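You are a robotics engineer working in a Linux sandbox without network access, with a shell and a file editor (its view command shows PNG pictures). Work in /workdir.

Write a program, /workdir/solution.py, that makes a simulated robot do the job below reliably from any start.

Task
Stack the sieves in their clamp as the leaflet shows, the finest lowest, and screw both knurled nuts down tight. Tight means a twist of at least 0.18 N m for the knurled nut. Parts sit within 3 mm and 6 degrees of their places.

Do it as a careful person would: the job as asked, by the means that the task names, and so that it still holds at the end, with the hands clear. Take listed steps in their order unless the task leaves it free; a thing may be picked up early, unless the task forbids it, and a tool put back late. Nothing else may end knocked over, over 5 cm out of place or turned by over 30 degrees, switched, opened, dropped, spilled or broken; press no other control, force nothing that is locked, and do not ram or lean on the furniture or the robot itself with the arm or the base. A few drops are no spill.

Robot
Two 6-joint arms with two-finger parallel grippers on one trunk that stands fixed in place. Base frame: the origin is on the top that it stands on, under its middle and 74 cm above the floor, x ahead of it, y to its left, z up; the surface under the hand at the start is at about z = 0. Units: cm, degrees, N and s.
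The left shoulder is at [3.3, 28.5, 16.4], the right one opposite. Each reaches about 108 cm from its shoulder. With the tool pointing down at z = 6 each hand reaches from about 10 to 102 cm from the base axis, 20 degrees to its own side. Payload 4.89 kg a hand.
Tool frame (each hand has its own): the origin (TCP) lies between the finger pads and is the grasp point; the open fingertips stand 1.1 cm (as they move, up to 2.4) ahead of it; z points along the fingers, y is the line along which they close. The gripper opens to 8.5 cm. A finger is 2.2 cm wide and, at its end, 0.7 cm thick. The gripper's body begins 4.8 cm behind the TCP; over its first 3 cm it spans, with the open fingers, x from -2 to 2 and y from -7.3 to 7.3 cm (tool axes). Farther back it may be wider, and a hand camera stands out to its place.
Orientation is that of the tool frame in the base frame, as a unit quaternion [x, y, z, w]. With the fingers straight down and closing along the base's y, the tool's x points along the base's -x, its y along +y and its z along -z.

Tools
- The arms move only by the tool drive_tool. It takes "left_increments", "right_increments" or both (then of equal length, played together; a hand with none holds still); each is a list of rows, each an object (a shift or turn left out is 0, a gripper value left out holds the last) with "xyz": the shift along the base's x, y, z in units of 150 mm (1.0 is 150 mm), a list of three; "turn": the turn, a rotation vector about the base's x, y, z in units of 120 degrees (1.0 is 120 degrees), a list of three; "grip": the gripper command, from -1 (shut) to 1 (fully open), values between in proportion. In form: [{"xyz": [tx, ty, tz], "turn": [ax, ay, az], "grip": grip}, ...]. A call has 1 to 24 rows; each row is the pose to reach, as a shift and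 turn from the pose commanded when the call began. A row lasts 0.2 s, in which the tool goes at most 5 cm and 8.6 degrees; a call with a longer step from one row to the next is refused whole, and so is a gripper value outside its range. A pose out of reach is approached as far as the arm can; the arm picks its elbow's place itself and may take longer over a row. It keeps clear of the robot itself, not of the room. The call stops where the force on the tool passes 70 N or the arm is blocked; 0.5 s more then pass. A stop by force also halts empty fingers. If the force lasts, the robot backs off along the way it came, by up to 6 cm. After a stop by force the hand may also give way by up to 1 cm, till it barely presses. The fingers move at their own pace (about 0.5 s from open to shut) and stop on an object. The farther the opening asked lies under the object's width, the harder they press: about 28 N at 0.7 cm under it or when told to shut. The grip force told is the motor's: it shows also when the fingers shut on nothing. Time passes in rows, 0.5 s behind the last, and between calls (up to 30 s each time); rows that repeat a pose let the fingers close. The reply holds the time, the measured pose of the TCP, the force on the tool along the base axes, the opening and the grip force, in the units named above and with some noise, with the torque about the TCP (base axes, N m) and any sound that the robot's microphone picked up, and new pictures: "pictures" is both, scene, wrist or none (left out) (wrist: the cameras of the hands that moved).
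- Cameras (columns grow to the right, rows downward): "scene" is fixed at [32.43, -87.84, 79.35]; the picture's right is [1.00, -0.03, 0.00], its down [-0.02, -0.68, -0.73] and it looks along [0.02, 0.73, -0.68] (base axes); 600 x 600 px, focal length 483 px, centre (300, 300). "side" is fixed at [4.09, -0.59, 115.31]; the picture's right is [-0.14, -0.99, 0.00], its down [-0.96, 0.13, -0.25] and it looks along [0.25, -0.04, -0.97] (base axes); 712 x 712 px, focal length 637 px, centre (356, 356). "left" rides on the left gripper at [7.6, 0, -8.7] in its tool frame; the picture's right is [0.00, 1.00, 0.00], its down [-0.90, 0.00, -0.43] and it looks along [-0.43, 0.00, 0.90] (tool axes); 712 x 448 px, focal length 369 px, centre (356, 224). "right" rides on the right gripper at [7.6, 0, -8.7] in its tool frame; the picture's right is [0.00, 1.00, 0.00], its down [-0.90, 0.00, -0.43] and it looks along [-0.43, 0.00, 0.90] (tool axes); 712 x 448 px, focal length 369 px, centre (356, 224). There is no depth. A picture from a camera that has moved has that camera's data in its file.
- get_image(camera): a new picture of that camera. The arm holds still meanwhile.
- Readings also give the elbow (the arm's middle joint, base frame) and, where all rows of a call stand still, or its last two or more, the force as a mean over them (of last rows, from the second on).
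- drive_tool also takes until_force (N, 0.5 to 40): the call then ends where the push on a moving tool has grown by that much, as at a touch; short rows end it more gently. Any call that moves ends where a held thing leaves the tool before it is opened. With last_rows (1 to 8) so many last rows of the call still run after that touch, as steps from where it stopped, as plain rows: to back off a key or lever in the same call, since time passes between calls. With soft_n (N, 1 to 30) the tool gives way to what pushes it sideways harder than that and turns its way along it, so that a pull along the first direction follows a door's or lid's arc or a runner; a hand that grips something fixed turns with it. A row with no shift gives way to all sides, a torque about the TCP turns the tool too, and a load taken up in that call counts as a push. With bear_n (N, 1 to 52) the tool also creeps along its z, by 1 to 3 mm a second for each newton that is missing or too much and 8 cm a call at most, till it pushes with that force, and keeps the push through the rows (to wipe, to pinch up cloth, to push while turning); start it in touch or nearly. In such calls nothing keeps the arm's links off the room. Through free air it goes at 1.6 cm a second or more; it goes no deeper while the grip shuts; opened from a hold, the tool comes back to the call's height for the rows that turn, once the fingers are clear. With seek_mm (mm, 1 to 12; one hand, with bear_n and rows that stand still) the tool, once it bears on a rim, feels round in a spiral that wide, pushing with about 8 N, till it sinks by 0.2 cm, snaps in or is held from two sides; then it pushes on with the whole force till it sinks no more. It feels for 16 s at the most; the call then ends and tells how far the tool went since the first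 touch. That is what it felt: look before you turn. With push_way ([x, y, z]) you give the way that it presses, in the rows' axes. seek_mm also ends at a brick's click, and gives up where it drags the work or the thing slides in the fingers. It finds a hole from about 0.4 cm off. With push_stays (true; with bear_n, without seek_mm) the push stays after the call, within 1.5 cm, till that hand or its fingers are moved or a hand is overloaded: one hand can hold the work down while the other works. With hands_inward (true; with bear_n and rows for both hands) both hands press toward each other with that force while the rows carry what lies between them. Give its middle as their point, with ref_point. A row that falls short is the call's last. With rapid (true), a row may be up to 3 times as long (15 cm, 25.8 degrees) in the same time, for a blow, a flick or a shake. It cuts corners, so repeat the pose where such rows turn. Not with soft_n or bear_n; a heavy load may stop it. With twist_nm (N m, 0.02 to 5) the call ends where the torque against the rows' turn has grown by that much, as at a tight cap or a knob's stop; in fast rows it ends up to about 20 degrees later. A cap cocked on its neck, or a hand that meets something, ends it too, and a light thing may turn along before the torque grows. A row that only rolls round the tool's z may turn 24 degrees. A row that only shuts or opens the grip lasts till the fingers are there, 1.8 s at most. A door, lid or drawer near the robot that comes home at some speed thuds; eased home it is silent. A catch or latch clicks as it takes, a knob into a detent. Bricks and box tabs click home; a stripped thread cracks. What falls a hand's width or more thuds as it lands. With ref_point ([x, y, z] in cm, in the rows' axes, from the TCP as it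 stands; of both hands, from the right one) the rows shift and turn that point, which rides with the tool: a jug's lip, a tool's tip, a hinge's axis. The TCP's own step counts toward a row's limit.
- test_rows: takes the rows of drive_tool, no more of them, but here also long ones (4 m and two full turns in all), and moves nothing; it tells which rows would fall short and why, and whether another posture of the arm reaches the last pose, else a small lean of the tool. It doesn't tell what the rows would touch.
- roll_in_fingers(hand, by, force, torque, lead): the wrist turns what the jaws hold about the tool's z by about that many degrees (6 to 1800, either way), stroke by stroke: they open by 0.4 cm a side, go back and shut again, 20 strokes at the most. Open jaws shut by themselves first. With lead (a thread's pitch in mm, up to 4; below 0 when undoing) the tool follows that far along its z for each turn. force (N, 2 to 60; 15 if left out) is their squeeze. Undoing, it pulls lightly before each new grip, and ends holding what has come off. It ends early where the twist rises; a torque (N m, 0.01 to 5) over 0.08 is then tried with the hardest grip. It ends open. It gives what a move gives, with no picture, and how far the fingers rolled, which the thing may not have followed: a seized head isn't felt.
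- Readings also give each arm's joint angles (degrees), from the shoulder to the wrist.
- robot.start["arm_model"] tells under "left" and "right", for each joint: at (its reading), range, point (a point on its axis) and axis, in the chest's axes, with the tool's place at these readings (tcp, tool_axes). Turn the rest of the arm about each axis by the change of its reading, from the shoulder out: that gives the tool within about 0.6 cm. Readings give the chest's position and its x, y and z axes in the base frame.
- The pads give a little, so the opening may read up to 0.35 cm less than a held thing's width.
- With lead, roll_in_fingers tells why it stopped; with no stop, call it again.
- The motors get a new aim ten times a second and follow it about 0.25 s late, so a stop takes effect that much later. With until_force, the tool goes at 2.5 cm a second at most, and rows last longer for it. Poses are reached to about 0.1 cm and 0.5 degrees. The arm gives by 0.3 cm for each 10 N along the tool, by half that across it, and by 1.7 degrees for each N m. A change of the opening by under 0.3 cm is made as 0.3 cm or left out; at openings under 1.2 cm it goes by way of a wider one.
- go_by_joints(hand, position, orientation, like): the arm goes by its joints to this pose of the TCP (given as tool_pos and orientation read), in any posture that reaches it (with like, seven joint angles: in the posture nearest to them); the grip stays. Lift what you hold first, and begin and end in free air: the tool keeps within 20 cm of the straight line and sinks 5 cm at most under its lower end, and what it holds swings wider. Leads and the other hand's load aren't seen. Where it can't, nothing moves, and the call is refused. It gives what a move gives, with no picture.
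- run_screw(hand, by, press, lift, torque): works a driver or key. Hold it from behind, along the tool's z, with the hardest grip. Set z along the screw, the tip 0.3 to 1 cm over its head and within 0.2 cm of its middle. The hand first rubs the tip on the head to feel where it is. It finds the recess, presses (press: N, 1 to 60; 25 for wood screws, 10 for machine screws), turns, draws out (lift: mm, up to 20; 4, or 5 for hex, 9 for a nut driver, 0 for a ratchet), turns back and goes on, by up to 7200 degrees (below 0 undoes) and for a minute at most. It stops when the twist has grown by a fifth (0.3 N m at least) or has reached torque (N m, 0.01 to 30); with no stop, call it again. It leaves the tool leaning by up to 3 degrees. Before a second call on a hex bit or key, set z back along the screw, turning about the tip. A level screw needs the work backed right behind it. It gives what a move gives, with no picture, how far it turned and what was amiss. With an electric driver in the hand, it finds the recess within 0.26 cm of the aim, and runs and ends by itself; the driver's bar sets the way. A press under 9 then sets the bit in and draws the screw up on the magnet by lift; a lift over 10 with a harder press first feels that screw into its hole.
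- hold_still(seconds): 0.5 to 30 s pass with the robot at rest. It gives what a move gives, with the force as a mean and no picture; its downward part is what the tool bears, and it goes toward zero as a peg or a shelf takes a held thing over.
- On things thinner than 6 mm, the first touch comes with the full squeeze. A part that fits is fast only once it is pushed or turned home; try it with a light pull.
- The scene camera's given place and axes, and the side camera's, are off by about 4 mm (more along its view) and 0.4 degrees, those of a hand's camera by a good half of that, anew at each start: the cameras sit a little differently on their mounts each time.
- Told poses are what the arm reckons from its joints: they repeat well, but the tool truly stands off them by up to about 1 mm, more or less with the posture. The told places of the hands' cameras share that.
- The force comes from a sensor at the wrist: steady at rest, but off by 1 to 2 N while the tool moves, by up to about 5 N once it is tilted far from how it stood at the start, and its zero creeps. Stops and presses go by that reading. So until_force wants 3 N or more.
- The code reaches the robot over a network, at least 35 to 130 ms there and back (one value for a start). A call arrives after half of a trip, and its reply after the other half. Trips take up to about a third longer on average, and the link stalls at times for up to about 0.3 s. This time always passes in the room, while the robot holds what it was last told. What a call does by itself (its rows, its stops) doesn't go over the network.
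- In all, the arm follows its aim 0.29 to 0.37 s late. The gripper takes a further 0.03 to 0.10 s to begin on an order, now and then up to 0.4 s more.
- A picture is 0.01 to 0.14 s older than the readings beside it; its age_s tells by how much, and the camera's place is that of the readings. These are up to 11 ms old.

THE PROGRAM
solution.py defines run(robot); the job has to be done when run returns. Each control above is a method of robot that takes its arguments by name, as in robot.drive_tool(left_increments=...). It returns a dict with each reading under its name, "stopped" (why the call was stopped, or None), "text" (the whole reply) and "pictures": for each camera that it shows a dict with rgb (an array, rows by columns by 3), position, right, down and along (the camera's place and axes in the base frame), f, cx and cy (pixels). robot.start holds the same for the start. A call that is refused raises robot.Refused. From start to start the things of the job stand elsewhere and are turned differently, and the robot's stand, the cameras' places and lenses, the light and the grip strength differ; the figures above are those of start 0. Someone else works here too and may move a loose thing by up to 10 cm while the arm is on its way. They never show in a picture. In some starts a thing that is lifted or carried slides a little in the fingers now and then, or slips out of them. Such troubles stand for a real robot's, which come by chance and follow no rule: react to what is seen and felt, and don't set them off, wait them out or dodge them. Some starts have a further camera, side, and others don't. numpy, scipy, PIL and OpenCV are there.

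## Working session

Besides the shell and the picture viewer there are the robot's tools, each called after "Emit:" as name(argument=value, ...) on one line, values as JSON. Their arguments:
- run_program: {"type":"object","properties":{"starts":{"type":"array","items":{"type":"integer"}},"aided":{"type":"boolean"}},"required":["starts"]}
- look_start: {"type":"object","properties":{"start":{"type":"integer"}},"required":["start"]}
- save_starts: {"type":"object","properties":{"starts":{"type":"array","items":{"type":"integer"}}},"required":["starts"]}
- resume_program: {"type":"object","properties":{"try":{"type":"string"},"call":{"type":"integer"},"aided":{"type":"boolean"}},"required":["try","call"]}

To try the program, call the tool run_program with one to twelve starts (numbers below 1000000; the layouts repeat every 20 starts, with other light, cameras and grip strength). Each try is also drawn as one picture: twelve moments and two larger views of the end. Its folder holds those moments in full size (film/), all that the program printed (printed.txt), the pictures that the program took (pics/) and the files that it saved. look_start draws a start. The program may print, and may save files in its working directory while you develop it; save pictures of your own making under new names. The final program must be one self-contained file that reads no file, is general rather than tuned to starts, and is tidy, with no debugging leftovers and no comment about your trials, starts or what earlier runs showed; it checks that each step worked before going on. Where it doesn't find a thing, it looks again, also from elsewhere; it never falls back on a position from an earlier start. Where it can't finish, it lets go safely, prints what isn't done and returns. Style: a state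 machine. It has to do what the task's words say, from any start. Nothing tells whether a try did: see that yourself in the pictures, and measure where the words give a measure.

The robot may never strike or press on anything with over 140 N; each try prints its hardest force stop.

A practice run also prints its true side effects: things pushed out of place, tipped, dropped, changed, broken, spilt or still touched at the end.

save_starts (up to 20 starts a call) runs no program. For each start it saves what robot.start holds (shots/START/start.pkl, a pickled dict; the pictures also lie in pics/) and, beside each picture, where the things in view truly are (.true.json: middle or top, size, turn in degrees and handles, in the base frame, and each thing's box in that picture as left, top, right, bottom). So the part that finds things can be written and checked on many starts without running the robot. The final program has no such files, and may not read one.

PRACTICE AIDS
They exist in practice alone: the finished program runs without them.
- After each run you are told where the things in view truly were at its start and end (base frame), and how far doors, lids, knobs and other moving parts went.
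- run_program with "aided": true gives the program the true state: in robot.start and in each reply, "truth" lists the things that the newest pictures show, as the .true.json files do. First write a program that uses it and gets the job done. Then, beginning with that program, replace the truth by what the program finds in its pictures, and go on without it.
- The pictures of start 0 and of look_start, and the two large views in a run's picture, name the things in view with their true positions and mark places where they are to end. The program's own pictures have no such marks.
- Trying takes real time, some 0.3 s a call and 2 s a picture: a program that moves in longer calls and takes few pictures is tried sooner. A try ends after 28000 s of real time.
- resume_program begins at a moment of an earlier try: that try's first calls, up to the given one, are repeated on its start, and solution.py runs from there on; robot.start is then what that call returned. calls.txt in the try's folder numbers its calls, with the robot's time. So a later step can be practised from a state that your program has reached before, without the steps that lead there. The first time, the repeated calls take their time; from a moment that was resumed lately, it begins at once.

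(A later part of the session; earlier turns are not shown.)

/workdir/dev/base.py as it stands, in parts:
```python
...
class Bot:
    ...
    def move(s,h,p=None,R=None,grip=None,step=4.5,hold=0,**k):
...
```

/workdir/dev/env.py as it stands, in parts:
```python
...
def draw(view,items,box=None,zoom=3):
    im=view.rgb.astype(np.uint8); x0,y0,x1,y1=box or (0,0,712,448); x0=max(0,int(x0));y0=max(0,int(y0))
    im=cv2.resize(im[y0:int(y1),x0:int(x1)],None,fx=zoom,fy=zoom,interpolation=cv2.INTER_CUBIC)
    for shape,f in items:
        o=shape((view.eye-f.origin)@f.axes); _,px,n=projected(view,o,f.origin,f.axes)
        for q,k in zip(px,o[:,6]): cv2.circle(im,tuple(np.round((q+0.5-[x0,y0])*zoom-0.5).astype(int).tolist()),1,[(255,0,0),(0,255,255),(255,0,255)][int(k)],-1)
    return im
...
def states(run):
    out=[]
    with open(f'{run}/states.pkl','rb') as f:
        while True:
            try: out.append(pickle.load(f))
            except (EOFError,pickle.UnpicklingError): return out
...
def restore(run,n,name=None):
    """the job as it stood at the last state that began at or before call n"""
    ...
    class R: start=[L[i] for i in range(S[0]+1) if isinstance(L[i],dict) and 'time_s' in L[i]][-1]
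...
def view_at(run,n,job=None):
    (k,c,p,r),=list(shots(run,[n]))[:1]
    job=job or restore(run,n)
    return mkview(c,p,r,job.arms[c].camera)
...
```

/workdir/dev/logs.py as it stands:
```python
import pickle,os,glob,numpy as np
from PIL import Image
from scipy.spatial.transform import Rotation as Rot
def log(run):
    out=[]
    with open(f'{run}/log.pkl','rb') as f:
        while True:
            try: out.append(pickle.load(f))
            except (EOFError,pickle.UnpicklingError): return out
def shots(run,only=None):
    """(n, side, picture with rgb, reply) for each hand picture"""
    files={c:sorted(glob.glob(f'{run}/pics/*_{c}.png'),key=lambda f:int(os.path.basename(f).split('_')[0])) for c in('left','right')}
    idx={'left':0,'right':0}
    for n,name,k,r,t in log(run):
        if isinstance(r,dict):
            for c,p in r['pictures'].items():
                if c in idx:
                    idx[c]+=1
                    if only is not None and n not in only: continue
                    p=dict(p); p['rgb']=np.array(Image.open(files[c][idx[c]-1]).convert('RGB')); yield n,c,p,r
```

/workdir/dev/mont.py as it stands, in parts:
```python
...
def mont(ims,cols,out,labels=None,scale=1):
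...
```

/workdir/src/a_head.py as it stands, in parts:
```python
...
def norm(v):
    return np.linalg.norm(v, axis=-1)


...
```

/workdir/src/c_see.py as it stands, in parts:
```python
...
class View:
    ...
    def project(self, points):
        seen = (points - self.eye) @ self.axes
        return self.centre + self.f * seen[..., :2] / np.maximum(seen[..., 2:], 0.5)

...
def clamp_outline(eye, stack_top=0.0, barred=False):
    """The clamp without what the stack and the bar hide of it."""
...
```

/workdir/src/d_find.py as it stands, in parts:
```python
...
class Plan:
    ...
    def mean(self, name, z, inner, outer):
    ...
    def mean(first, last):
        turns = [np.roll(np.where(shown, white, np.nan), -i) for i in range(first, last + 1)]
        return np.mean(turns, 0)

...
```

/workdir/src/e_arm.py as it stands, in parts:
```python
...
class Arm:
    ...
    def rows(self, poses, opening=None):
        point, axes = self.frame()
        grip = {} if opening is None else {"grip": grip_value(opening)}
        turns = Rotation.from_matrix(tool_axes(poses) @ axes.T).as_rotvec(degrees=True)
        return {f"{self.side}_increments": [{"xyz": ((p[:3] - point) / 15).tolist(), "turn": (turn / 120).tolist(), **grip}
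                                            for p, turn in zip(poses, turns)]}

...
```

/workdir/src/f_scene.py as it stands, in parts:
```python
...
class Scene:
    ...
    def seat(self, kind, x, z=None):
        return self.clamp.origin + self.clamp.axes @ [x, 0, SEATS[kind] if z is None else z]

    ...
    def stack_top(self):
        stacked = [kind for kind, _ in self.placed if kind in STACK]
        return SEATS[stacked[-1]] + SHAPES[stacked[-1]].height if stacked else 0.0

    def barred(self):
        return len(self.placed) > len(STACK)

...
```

```bash
cd /workdir; for s in 40 42 45 48 49 52 53; do echo == $s; grep -A200 "CARRY bar" runs/011_start$s/trace.txt | grep -E "CARRY|refit|stud|feel True|seek \[" | head -24| cut -c1-100 | sed -e 's/ \+/ /g' -e 's/\[[0-9]* [0-9]*s\]//' | tr '\n' ' ' | sed 's/CARRY/\n/g'; echo; done; python - <<'E'
exec(open('/workdir/dev/env.py').read())
ims=[];lb=[]
for run,want in (('runs/011_start53',('bar',)),('runs/011_start45',('bar','washer','nut'))):
    S=states(run)
    for w in want:
        n=[s[0] for s in S if s[1]=='thread' and s[3]['part']['kind']==w][0]
        job=restore(run,n); v=view_at(run,n,job); sc=job.scene
        ims.append(draw(v,[(lambda e:clamp_outline(e,sc.stack_top(),sc.barred()),sc.clamp)],zoom=1)); lb.append(f'{run[-2:]}:{n}')
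mont(ims,2,'pics/m.png',lb)
E
```

```text
== 40
 
 bar   refit_clamp 0.07 [27.5 -8.89 -0. ] a-93.2 tilt0.1 v0.41 f0.71  feel True dz 0.49 F [-0.8, -0.3, 0.4]  
 washer   refit_clamp 0.01 [27.47 -8.89 -0. ] a-93.3 tilt0.1 v0.84 f0.76  stud [0.01 0.01 0. ]  feel True dz 0.49 F [-0.6, -0.3, 0.1]  
 washer   refit_clamp 0.05 [27.48 -8.98 0. ] a-93.2 tilt0.2 v0.75 f0.89  stud [0.04 0.03 0. ]  feel True dz 0.50 F [0.0, -0.3, 0.4]  
 nut   refit_clamp 0.05 [27.44 -8.92 0. ] a-93.1 tilt0.1 v0.83 f0.84  stud [0. 0. 0.]  feel True dz 0.47 F [-0.7, -0.2, 0.4]  
 nut   refit_clamp 0.05 [27.53 -8.84 -0. ] a-93.1 tilt0.1 v0.77 f0.83  stud [0. 0. 0.]  feel True dz 0.45 F [-1.4, -0.1, 0.2] 
== 42
 
 bar   refit_clamp 0.03 [23.95 -8.76 -0. ] a-122.0 tilt0.0 v0.35 f0.75  feel True dz 0.54 F [-0.5, 0.1, 0.0]  
 washer   refit_clamp 0.03 [23.94 -8.8 -0. ] a-121.5 tilt0.1 v0.98 f0.81  stud [ 0.03 -0.05 0. ]  feel True dz 0.56 F [-0.3, 0.5, 1.3]  feel True dz 0.38 F [0.6, -0.5, 0.7]  
 washer   refit_clamp 0.15 [23.88 -8.83 -0. ] a-122.0 tilt0.2 v0.69 f0.74  stud [ 0.04 -0.02 0. ]  feel True dz 2.36 F [1.1, 0.2, 0.7]  seek ['the right tool went since the first touch: [0.08, 0.05, 0.0]']  feel True dz 0.53 F [-0.5, 0.3, 0.6]  
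 nut   refit_clamp 0.23 [23.99 -8.84 -0. ] a-122.9 tilt0.2 v0.74 f0.71  stud [0. 0. 0.]  feel True dz 0.42 F [-4.8, 0.8, -1.7]  
 nut   refit_clamp 0.05 [23.99 -8.87 -0. ] a-123.1 tilt0.1 v0.60 f0.83  stud [0. 0. 0.]  feel True dz 0.48 F [-0.3, -0.3, 1.3] 
== 45
 
 bar   refit_clamp 0.04 [28.27 -1.27 0. ] a-95.0 tilt0.1 v0.39 f0.74  feel True dz 2.21 F [0.4, -0.4, -1.4]  seek ['the left tool went since the first touch: [0.12, -0.13, -0.04]']  feel True dz 0.49 F [-0.2, 0.0, -1.7]  
 washer   refit_clamp 0.16 [28.43 -1.27 0. ] a-94.2 tilt0.1 v0.74 f0.75  stud [0. 0. 0.]  feel True dz 2.49 F [-0.8, 0.7, 0.8]  seek ['the right tool went since the first touch: [-0.06, -0.03, -1.9]']  feel True dz 0.50 F [-0.2, 1.3, 0.6]  
 washer   refit_clamp 0.13 [28.22 -1.34 -0. ] a-94.4 tilt0.3 v0.83 f0.89  stud [0. 0. 0.]  feel True dz 0.54 F [-0.3, -0.1, 0.5]  
 nut   refit_clamp 0.09 [28.39 -1.3 0. ] a-94.2 tilt0.1 v0.75 f0.80  stud [0. 0. 0.]  feel True dz 0.43 F [-0.6, 0.7, 0.3]  
 nut   refit_clamp 0.08 [28.41 -1.31 -0. ] a-94.5 tilt0.2 v0.66 f0.88  stud [0. 0. 0.]  feel True dz 0.46 F [-0.3, 5.2, -2.1] 
== 48
 
 bar   refit_clamp 0.01 [ 31. -20.59 -0. ] a-96.5 tilt0.0 v0.38 f0.69  feel True dz 3.91 F [0.6, 0.5, -0.1]  seek ['the right tool went since the first touch: [0.0, 0.14, -3.43]']  feel True dz 0.48 F [0.4, 0.0, 0.1]  
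 washer   refit_clamp 0.04 [ 31.08 -20.61 0. ] a-96.4 tilt0.2 v0.73 f0.83  stud [0.02 0.06 0. ]  feel True dz 0.47 F [-0.5, -0.4, 1.1]  feel True dz 0.47 F [-0.8, 1.5, 0.8]  
 washer   refit_clamp 0.05 [ 30.99 -20.61 -0. ] a-96.1 tilt0.0 v0.66 f0.93  stud [-0.03 0.08 0. ]  feel True dz 0.52 F [-0.5, 0.4, 1.0]  
 nut   refit_clamp 0.07 [ 30.91 -20.59 0. ] a-96.5 tilt0.1 v0.96 f0.72  stud [0. 0. 0.]  feel True dz 0.41 F [0.2, 0.4, 0.0]  
 nut   refit_clamp 0.11 [ 31. -20.65 0. ] a-96.4 tilt0.1 v0.91 f0.80  stud [0. 0. 0.]  feel True dz 0.43 F [-0.2, 0.2, 0.4] 
== 49
 
 bar   refit_clamp 0.05 [ 27.7 -10.05 -0. ] a-106.3 tilt0.1 v0.37 f0.69  feel True dz 0.49 F [-0.1, -0.5, 0.4]  
 washer   refit_clamp 0.06 [ 27.7 -10.01 -0. ] a-106.2 tilt0.1 v0.77 f0.79  stud [ 0.02 -0.02 0. ]  feel True dz 0.54 F [0.2, -0.2, 1.0]  
 washer   refit_clamp 0.03 [ 27.71 -10.01 0. ] a-106.1 tilt0.0 v0.67 f0.81  stud [-0. -0.01 0. ]  feel True dz 2.38 F [-0.4, -0.4, 0.3]  seek ['the right tool went since the first touch: [0.13, -0.13, 0.01]']  feel True dz 0.48 F [0.3, -0.2, 0.9]  
 nut   refit_clamp 0.07 [ 27.79 -10. -0. ] a-107.0 tilt0.0 v0.74 f0.80  stud [0. 0. 0.]  feel True dz 0.46 F [0.3, -0.3, 0.9]  
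 nut   refit_clamp 0.04 [27.81 -9.98 0. ] a-107.2 tilt0.0 v0.65 f0.79  stud [0. 0. 0.]  feel True dz 0.46 F [-0.2, -0.8, 0.8] 
== 52
 
 bar   refit_clamp 0.06 [26.05 0.03 -0. ] a-89.1 tilt0.1 v0.38 f0.85  feel True dz 3.80 F [-1.4, -0.4, -2.2]  seek ['the left tool went since the first touch: [-0.1, -0.15, -0.01]']  feel True dz 0.45 F [-0.5, 0.5, 1.8]  
 washer   refit_clamp 0.21 [25.9 0.03 -0. ] a-88.8 tilt0.1 v0.78 f0.75  stud [-0. 0. 0.]  feel True dz 0.50 F [-0.2, 0.5, 1.1]  
 washer   refit_clamp 0.15 [26.04 0.08 -0. ] a-89.1 tilt0.2 v0.77 f0.89  stud [-0. -0.03 0. ]  feel True dz 0.52 F [-0.1, -0.3, 0.4]  
 nut   refit_clamp 0.05 [25.93 0.18 0. ] a-88.9 tilt0.2 v0.75 f0.80  stud [0. 0. 0.]  feel True dz 0.44 F [-0.4, 0.3, 0.5]  
 nut   refit_clamp 0.06 [25.94 0.11 -0. ] a-89.3 tilt0.1 v0.70 f0.84  stud [0. 0. 0.]  feel True dz 0.46 F [0.0, 0.8, 1.4] 
== 53
 
 bar   refit_clamp 0.19 [ 24. -10.64 -0. ] a-93.8 tilt0.1 v0.35 f0.77  feel True dz 3.72 F [-1.4, 0.1, -2.3]  seek ['the right tool went since the first touch: [-0.07, -0.12, -0.19]']  feel True dz 3.06 F [-2.0, 0.5, -0.2] 
```

View /workdir/pics/m.png

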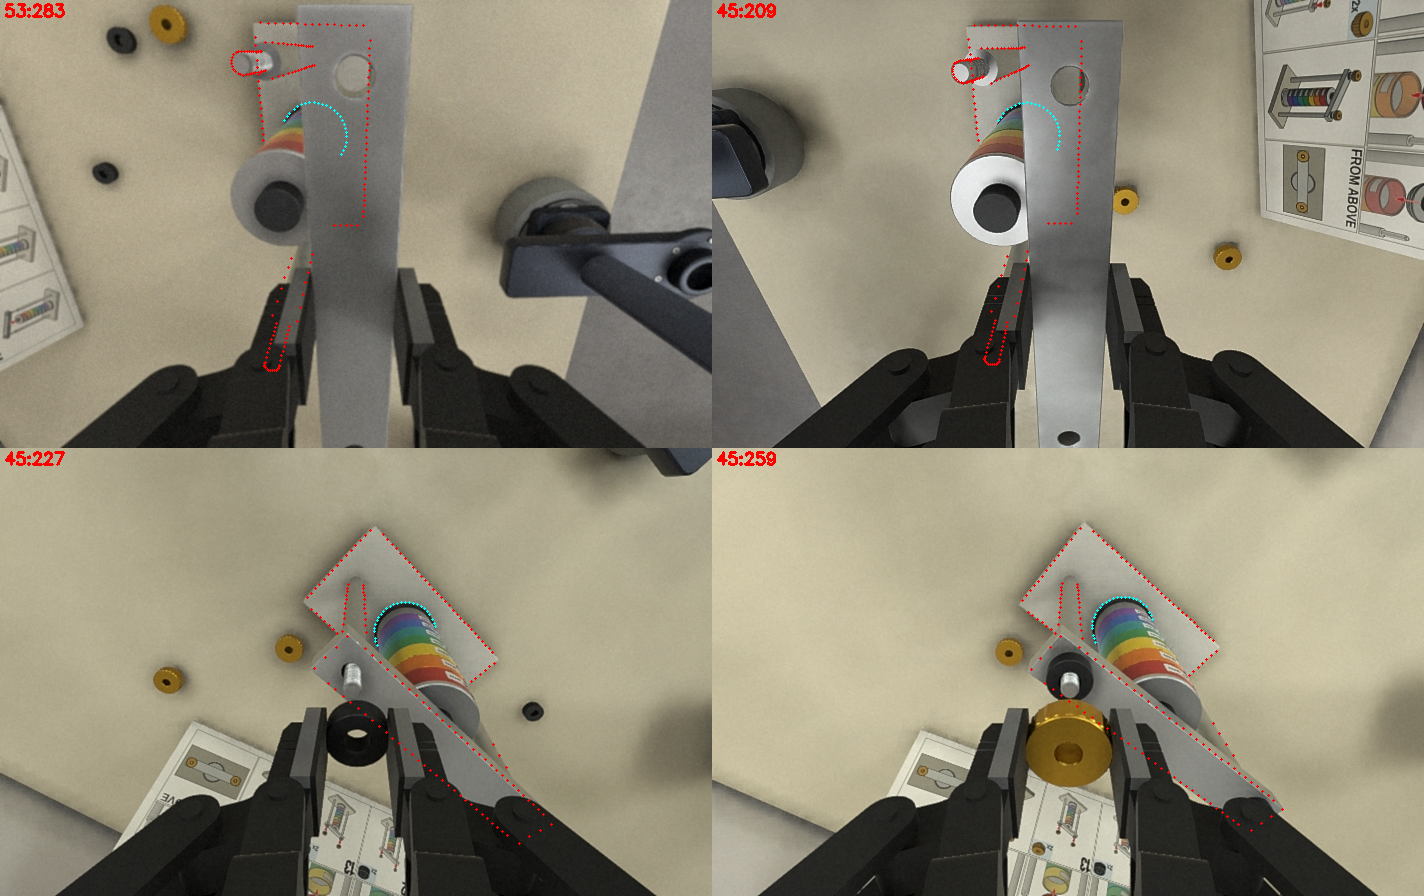

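```bash
cd /workdir; python - <<'E'
exec(open('/workdir/dev/env.py').read())
ims=[];lb=[]
for w in ('bar','washer','nut'):
  for s in (40,42,45,48,49,52):
    run=f'runs/011_start{s}'; S=states(run)
    n=[s[0] for s in S if s[1]=='thread' and s[3]['part']['kind']==w][-1]
    job=restore(run,n); v=view_at(run,n,job); sc=job.scene
    x=job.move.place if w!='bar' else min((7,-7),key=lambda x:norm(sc.seat('bar',x)-v.eye))
    px=v.project(sc.seat('bar',x,23)); h=32
    ims.append(draw(v,[],(px[0]-h,px[1]-h,px[0]+h,px[1]+h),3.6)); lb.append(f'{run[-2:]}:{n}')
mont(ims,6,'pics/m.png',lb)
# tracking error in slow descents
E=[]
for s in (40,42,45,48,49,52,53):
    L=[x for x in log(f'runs/011_start{s}') if x[1]!='test_rows']
    for a,b in zip(L,L[1:]):
        if b[2].get('until_force')==4.0 and 'bear_n' not in a[2]:
            side='left' if 'left_increments' in b[2] else 'right'; rows=b[2][side+'_increments']
            want=np.array(a[3][side+'_tool_pos'])+15*np.array(rows[-1]['xyz']); R=Rotation.from_rotvec(np.array(rows[-1]['turn'])*120,degrees=True)*Rotation.from_quat(a[3][side+'_orientation'])
            E.append([*(b[3][side+'_tool_pos']-want)[:2],*(Rotation.from_quat(b[3][side+'_orientation'])*R.inv()).as_rotvec(degrees=True)])
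E=np.array(E); print(len(E),E.mean(0),E.std(0),np.quantile(abs(E),[.5,.9,1],axis=0))
E
```

```text
132 [ 0.02 -0.   -0.01 -0.03 -0.  ] [0.03 0.04 0.18 0.17 0.17] [[0.03 0.03 0.13 0.12 0.11]
 [0.06 0.06 0.3  0.29 0.29]
 [0.09 0.1  0.43 0.44 0.45]]
```

View /workdir/pics/m.png

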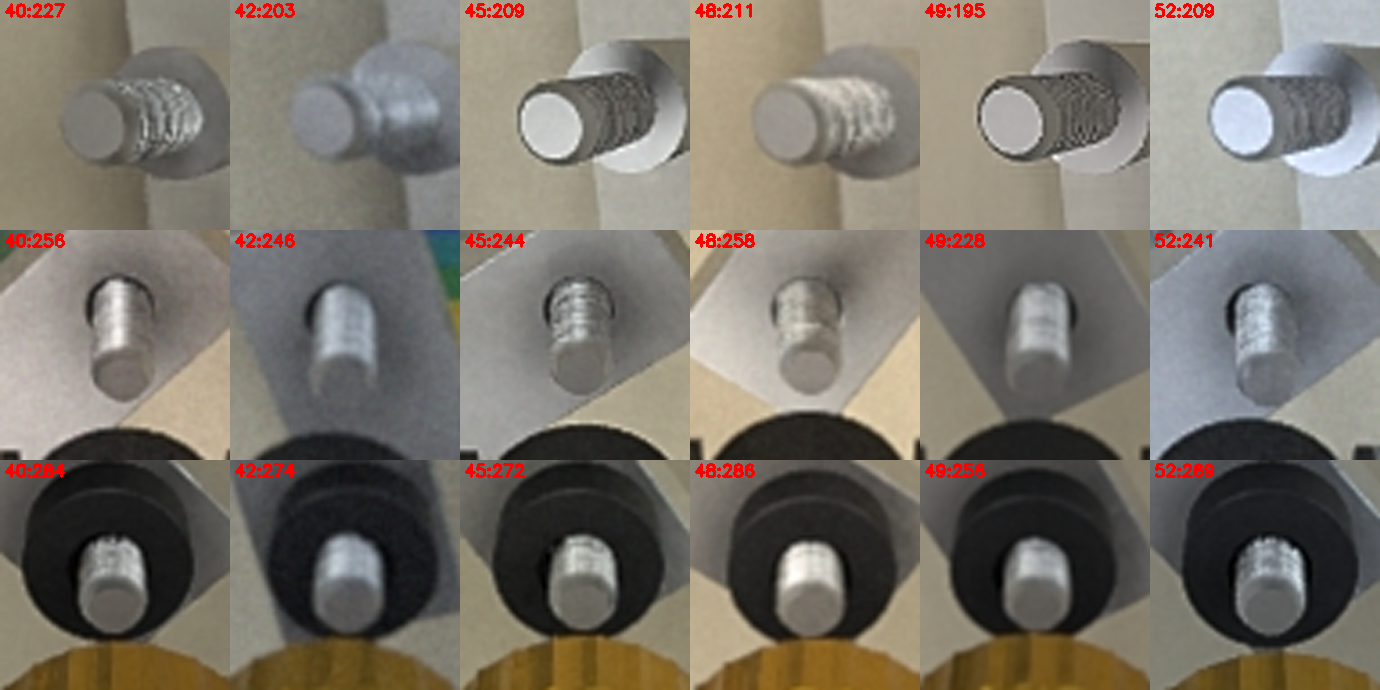

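```bash
cd /workdir && ls -la . src dev runs | head -120 && wc -l src/* && cat build.sh
```

```text
.:
total 116
drwxr-xr-x  8 agent agent  4096 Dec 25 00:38 .
drwxr-xr-x 22 root  root   4096 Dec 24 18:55 ..
-rwxr-xr-x  1 agent agent   403 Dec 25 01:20 build.sh
drwxr-xr-x  2 agent agent  4096 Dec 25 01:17 dev
drwxr-xr-x  2 agent agent  4096 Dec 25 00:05 pics
drwxr-xr-x 36 agent agent  4096 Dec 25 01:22 runs
drwxr-xr-x 42 agent agent  4096 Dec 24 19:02 shots
-rw-r--r--  1 agent agent 74842 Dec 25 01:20 solution.py
drwxr-xr-x  2 agent agent  4096 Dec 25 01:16 src
drwxr-xr-x  3 agent agent  4096 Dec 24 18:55 start0
-rw-r--r--  1 agent agent   311 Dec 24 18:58 truth.py

dev:
total 116
drwxr-xr-x 2 agent agent 4096 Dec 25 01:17 .
drwxr-xr-x 8 agent agent 4096 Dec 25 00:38 ..
-rw-r--r-- 1 agent agent 2587 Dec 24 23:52 base.py
-rw-r--r-- 1 agent agent  865 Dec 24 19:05 e1.py
-rw-r--r-- 1 agent agent 1579 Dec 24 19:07 e2.py
-rw-r--r-- 1 agent agent 2814 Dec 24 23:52 e3.py
-rw-r--r-- 1 agent agent 2124 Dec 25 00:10 e4.py
-rw-r--r-- 1 agent agent 2473 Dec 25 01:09 e5.py
-rw-r--r-- 1 agent agent 3658 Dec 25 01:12 env.py
-rw-r--r-- 1 agent agent 1250 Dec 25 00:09 fake.py
-rw-r--r-- 1 agent agent  913 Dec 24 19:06 geo.py
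-rw-r--r-- 1 agent agent 3838 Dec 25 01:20 harness.py
-rw-r--r-- 1 agent agent  910 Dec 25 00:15 logs.py
-rw-r--r-- 1 agent agent  961 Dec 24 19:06 mont.py
-rw-r--r-- 1 agent agent  672 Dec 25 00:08 t_cam.py
-rw-r--r-- 1 agent agent 1315 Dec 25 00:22 t_col.py
-rw-r--r-- 1 agent agent 3352 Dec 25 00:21 t_dim.py
-rw-r--r-- 1 agent agent 1943 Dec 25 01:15 t_dim2.py
-rw-r--r-- 1 agent agent 1777 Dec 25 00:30 t_find.py
-rw-r--r-- 1 agent agent 2713 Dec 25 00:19 t_fing.py
-rw-r--r-- 1 agent agent 1405 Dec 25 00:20 t_fit.py
-rw-r--r-- 1 agent agent 1395 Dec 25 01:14 t_hold.py
-rw-r--r-- 1 agent agent 2520 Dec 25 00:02 t_kin.py
-rw-r--r-- 1 agent agent 1120 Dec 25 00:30 t_lab.py
-rw-r--r-- 1 agent agent 2185 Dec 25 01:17 t_plan.py
-rw-r--r-- 1 agent agent 1415 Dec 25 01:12 t_self.py
-rw-r--r-- 1 agent agent 1190 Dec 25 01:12 t_self2.py
-rw-r--r-- 1 agent agent 1289 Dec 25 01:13 t_slide.py
-rw-r--r-- 1 agent agent 1526 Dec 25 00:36 t_surv.py

runs:
total 144
drwxr-xr-x 36 agent agent 4096 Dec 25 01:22 .
drwxr-xr-x  8 agent agent 4096 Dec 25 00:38 ..
drwxr-xr-x  3 agent agent 4096 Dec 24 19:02 003_start14
drwxr-xr-x  4 agent agent 4096 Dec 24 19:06 004_start0
drwxr-xr-x  4 agent agent 4096 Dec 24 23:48 005_start0
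drwxr-xr-x  4 agent agent 4096 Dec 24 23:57 006_start12
drwxr-xr-x  4 agent agent 4096 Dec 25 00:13 007_start1
drwxr-xr-x  4 agent agent 4096 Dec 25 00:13 007_start2
drwxr-xr-x  4 agent agent 4096 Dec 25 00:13 007_start3
drwxr-xr-x  4 agent agent 4096 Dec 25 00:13 007_start8
drwxr-xr-x  4 agent agent 4096 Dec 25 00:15 008_start24
drwxr-xr-x  4 agent agent 4096 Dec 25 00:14 008_start25
drwxr-xr-x  4 agent agent 4096 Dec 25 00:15 008_start26
drwxr-xr-x  4 agent agent 4096 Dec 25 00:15 008_start27
drwxr-xr-x  4 agent agent 4096 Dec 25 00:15 008_start30
drwxr-xr-x  4 agent agent 4096 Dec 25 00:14 008_start31
drwxr-xr-x  4 agent agent 4096 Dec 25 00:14 008_start35
drwxr-xr-x  4 agent agent 4096 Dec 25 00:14 008_start57
drwxr-xr-x  4 agent agent 4096 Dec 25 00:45 009_start0
drwxr-xr-x  4 agent agent 4096 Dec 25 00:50 009_start2
drwxr-xr-x  4 agent agent 4096 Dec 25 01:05 009_start3
drwxr-xr-x  4 agent agent 4096 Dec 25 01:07 009_start4
drwxr-xr-x  4 agent agent 4096 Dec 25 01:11 010_start0
drwxr-xr-x  4 agent agent 4096 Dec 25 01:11 010_start2
drwxr-xr-x  4 agent agent 4096 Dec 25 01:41 011_start40
drwxr-xr-x  4 agent agent 4096 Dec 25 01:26 011_start41
drwxr-xr-x  4 agent agent 4096 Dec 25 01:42 011_start42
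drwxr-xr-x  4 agent agent 4096 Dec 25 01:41 011_start45
drwxr-xr-x  4 agent agent 4096 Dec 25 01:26 011_start46
drwxr-xr-x  4 agent agent 4096 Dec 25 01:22 011_start47
drwxr-xr-x  4 agent agent 4096 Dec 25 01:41 011_start48
drwxr-xr-x  4 agent agent 4096 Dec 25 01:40 011_start49
drwxr-xr-x  4 agent agent 4096 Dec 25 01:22 011_start50
drwxr-xr-x  4 agent agent 4096 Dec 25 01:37 011_start51
drwxr-xr-x  4 agent agent 4096 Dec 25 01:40 011_start52
drwxr-xr-x  4 agent agent 4096 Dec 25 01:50 011_start53

src:
total 88
drwxr-xr-x 2 agent agent  4096 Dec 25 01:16 .
drwxr-xr-x 8 agent agent  4096 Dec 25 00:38 ..
-rw-r--r-- 1 agent agent  2339 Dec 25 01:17 a_head.py
-rw-r--r-- 1 agent agent  6410 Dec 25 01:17 b_kin.py
-rw-r--r-- 1 agent agent 15179 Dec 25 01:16 c_see.py
-rw-r--r-- 1 agent agent  8157 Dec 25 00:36 d_find.py
-rw-r--r-- 1 agent agent  7167 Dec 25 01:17 e_arm.py
-rw-r--r-- 1 agent agent 10267 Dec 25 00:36 f_scene.py
-rw-r--r-- 1 agent agent  7153 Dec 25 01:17 g_plan.py
-rw-r--r-- 1 agent agent 14177 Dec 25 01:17 h_job.py
   83 src/a_head.py
  138 src/b_kin.py
  303 src/c_see.py
  143 src/d_find.py
  154 src/e_arm.py
  219 src/f_scene.py
  140 src/g_plan.py
  298 src/h_job.py
 1478 total
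#!/bin/bash
# build.sh [dev [limit]]
cd /workdir
cat src/*.py > solution.py
if [ "$1" = dev ]; then
printf "\n_LIMIT=${2:-2400}\n_QUICK=${3:-0}\n_STATES='rise survey search approach grasp set_aside carry lower thread screw release recover finish inspect reseat give_up'.split()\n" >> solution.py
cat dev/harness.py >> solution.py
fi
python -c "import ast;ast.parse(open('/workdir/solution.py').read())"
```

```bash
cd /workdir && cat src/a_head.py src/b_kin.py
```

```text
"""Stack the sieves in their clamp, fit bar and washers, and screw both nuts down tight.

Units are cm, degrees and N in the robot's base frame. A hand pose is
[x, y, z, heading, tilt]: the fingers always close along a level line, the heading
is the way the hand camera faces, and a positive tilt leans the fingertips that way.
"""
import itertools
from dataclasses import dataclass, field
from functools import cache, cached_property

import cv2
import numpy as np
from scipy.spatial.transform import Rotation

# ---------------------------------------------------------------- the kit

SIEVES = ("purple", "blue", "teal", "green", "yellow", "orange", "red")  # finest first
STACK = ("pan",) + SIEVES + ("lid",)
STEPS = STACK + ("bar", "washer", "washer", "nut", "nut")


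@dataclass(frozen=True)
class Shape:
    radius: float  # what it takes up on the table
    height: float
    width: float  # between the pads
    pinch: float  # height of the fingertips over its underside
    opening: float  # of the fingers as they come and go


CUP = Shape(2.79, 2.6, 5.6, 1.0, 7.0)
SHAPES = {
    **{name: CUP for name in ("pan",) + SIEVES},
    "lid": Shape(2.73, 2.4, 2.4, 1.3, 4.2),
    "bar": Shape(1.28, 1.4, 2.6, 0.3, 4.4),
    "washer": Shape(1.09, 1.0, 2.2, 0.25, 3.8),
    "nut": Shape(1.45, 1.6, 2.9, 0.35, 4.5),
}
BORE, SPIGOT, LID_TOP, KNOB = 2.5, 0.65, 1.07, 1.18
BAR_HALF, HOLE, COLLAR = 8.47, 0.45, 0.6
BASE_HALF, BASE_TOP, RING, RING_TOP, FLOOR = (9.47, 4.98), 1.8, 3.06, 2.6, 1.9
SPAN, POST, SHOULDER, STUD, STUD_TOP = 7.0, 0.74, 20.4, 0.375, 23.8
PITCH = 2.0  # of the stack
THREAD = 1.25  # mm a turn
TWIST = 0.28  # N m; the task asks for 0.18 at least

UP = np.array([0.0, 0.0, 1.0])


class Setback(Exception):
    """A step did not work out; it may be tried again."""


class Stuck(Exception):
    """The job cannot go on."""


def wrap(angle, period=360.0):
    return (angle + period / 2) % period - period / 2


def unit(angle):
    """Level unit vector(s) at a bearing."""
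    a = np.radians(angle)
    return np.stack([np.cos(a), np.sin(a), np.zeros_like(a)], -1)


def bearing(v):
    return np.degrees(np.arctan2(v[..., 1], v[..., 0]))


def norm(v):
    return np.linalg.norm(v, axis=-1)


def dot(a, b):
    return (a * b).sum(-1)


def at_height(point, z):
    return np.array([point[0], point[1], z], float)


# ---------------------------------------------------------------- the robot's shape

MIRROR = {"right": 1.0, "left": -1.0}
ROOT = np.array([6.0, -42.0, 16.4])  # of the right arm; the left one mirrors it
UPPER_ARM, FOREARM, WRIST_SIDE, WRIST_AHEAD, HAND_LENGTH = 42.5, 39.2, 13.4, 10.0, 24.2
JOINT_LOW = np.array([-165.0, -90.0, 15.0, -60.0, 25.0, -168.0])
JOINT_HIGH = np.array([165.0, 105.0, 156.0, 265.0, 155.0, 168.0])
OPEN = 8.5


def pose(point, heading, tilt=0.0):
    return np.array([*point, heading, tilt], float)


def raised(p, dz):
    return p + np.array([0, 0, dz, 0, 0])


def tool_axes(p):
    """Rotation matrix (or matrices) of hand poses."""
    ahead, side = unit(p[..., 3]), unit(p[..., 3] + 90)
    t = np.radians(p[..., 4])[..., None]
    return np.stack([-ahead * np.cos(t) - UP * np.sin(t), side, ahead * np.sin(t) - UP * np.cos(t)], -1)


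def tip_lead(opening):
    """How far the fingertips stand ahead of the TCP."""
    sine = 0.643 - (OPEN - opening) / 11.4
    return 1.1 + 5.7 * (np.sqrt(1 - sine**2) - 0.766)


def hand_balls(opening):
    """The hand as balls (x, y, z, radius) in the tool frame."""
    dy, dz = (opening - OPEN) / 2, tip_lead(opening) - 1.1
    finger = [(0.7, 4.65, 0.7, 0.42, 1), (0.65, 4.7, -0.3, 0.52, 1), (0.55, 4.9, -1.5, 0.75, 1),
              (0.5, 5.3, -2.9, 1.1, 1), (0.5, 6.7, -4.0, 0.9, 1), (0.4, 6.6, -6.2, 0.95, 0.6),
              (0.5, 6.2, -8.5, 1.0, 0.3), (1.1, 3.6, -5.0, 1.0, 0.7)]
    balls = [(sx * x, sy * (y + dy * share), z + dz * share, r)
             for x, y, z, r, share in finger for sx in (1, -1) for sy in (1, -1)]
    balls += [(0, 1.8, -7.0, 2.2), (0, -1.8, -7.0, 2.2), (8.1, 0, -9.8, 3.1), (5.0, 0, -11.5, 1.9)]
    balls += [(0, 0, z, 4.2) for z in (-10.5, -14, -17.5, -21, -24.2, -27)]
    return np.array(balls)


def arm_chain(side, poses):
    """Inverse kinematics, elbow up: joint angles, the balls of the inner arm and of the outer arm."""
    flip = np.array([1.0, MIRROR[side], 1.0])
    axes = tool_axes(poses)
    x_axis, z_axis = axes[..., 0] * flip, axes[..., 2] * flip
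    wrist = poses[:, :3] * flip - HAND_LENGTH * z_axis - ROOT
    with np.errstate(invalid="ignore"):
        pan = bearing(wrist) - np.degrees(np.arcsin(WRIST_SIDE / norm(wrist[:, :2])))
        out, inward = unit(pan), unit(pan + 90)
        dip = np.arctan2(-dot(z_axis, out), -z_axis[:, 2])
        ahead = out * np.cos(dip)[:, None] - UP * np.sin(dip)[:, None]
        knuckle = wrist - WRIST_AHEAD * ahead
        r, h = dot(knuckle, out), knuckle[:, 2]
        bend = np.arccos((r**2 + h**2 - UPPER_ARM**2 - FOREARM**2) / (2 * UPPER_ARM * FOREARM))
    lean = np.arctan2(r, h) - np.arctan2(FOREARM * np.sin(bend), UPPER_ARM + FOREARM * np.cos(bend))
    roll = np.arctan2(dot(np.cross(-ahead, x_axis), z_axis), dot(-ahead, x_axis))
    joints = np.column_stack([pan, np.degrees(np.column_stack(
        [lean, bend, lean + bend - dip, np.arccos(dot(z_axis, inward)), roll]))])
    elbow = UPPER_ARM * (out * np.sin(lean)[:, None] + UP * np.cos(lean)[:, None])
    fore_end = knuckle - 12.7 * inward
    inner = [(inward * d, 6.3) for d in (0, 5, 10, 15.8)]
    inner += [(13.8 * inward + elbow * s, 5.5) for s in np.linspace(0.15, 1, 7)]
    outer = [(elbow + inward * d, 6.0) for d in (1, 8, 14)]
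    outer += [(elbow + (fore_end - elbow) * s, 4.3) for s in np.linspace(0.12, 1, 8)]
    outer += [(knuckle - inward * d, 4.2) for d in (14.5, 9, 4.5, 0)] + [(wrist - 5 * ahead, 4.1)]

    def balls(parts):
        return np.stack([np.column_stack([(c + ROOT) * flip, np.full(len(c), r)]) for c, r in parts], 1)

    return joints, balls(inner), balls(outer)


def carried(balls, poses):
    """Balls of the tool frame at each of the poses."""
    centres = poses[:, None, :3] + np.einsum("nij,kj->nki", tool_axes(poses), balls[:, :3])
    return np.concatenate([centres, np.broadcast_to(balls[:, 3:], centres.shape[:2] + (1,))], -1)


def ball_gap(a, b):
    return (norm(a[:, :, None, :3] - b[:, None, :, :3]) - a[:, :, None, 3] - b[:, None, :, 3]).min((1, 2))


def prism(centre, top, radius=0.0, half=(0.0, 0.0), angle=0.0, bottom=-1.0):
    """An upright obstacle whose ground plan is a rounded rectangle."""
    return [centre[0], centre[1], np.cos(np.radians(angle)), np.sin(np.radians(angle)), *half, radius, bottom, top]


def prism_gap(balls, prisms):
    x, y, c, s, hx, hy, radius, bottom, top = np.array(prisms, float).T
    dx, dy, z = balls[..., 0, None] - x, balls[..., 1, None] - y, balls[..., 2, None]
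    level = np.hypot(np.maximum(abs(dx * c + dy * s) - hx, 0), np.maximum(abs(dy * c - dx * s) - hy, 0)) - radius
    upright = np.maximum(bottom - z, z - top)
    gap = np.hypot(np.maximum(level, 0), np.maximum(upright, 0)) + np.minimum(np.maximum(level, upright), 0)
    return (gap - balls[..., 3, None]).min((-1, -2))


def arm_foot(side):
    centre = ROOT * [1, MIRROR[side], 1]
    return [prism(centre, 24, 6.2), prism(centre, 2.5, 7.7)]


FAR_AWAY = [prism((1000, 0), 0)]
CAMERA_STAND = [prism((0, 0), 8, 5.2), prism((-2, 0), 12, half=(10, 3), bottom=7),
                prism((-3, 0), 40, 1.8, (3, 0)), prism((-12, 0), 120, 2.0, (7, 0), bottom=40)]


def clearance(side, poses, tool, prisms, other_arm, margin):
    """The room to spare round the arm at each pose; far below zero where the pose is out of reach."""
    joints, inner, outer = arm_chain(side, poses)
    hand = carried(tool, poses)
    moving = np.concatenate([hand, outer], 1)
    low = np.concatenate([hand, outer[:, -5:]], 1)
    gap = np.minimum.reduce([
        prism_gap(np.concatenate([moving, inner], 1), prisms) - margin,
        prism_gap(hand, arm_foot(side)) - 2.9,
        prism_gap(outer, arm_foot(side)) - 1.6,
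        ball_gap(low, inner) - 2.0,
        ball_gap(hand[:, tool[:, 2] > -13], outer[:, :-2]) - 1.0,
        ball_gap(moving[:, moving[0, :, 3] > 2], other_arm[None]) - 4.0,
        (hand[..., 2] - hand[..., 3]).min(1) + 1.5,
    ])
    reachable = ((joints > JOINT_LOW) & (joints < JOINT_HIGH)).all(1)
    return np.where(reachable, gap, -99.0)


def sampled(way, stride=4.5, turn=7.5):
    """The poses along straight legs through the waypoints, the first left out."""
    poses = []
    for a, b in zip(way, way[1:]):
        n = int(np.ceil(max(norm(b[:3] - a[:3]) / stride, norm(b[3:] - a[3:]) / turn, 1e-6)))
        poses += [a + (b - a) * (i + 1) / n for i in range(n)]
    return np.array(poses)
```

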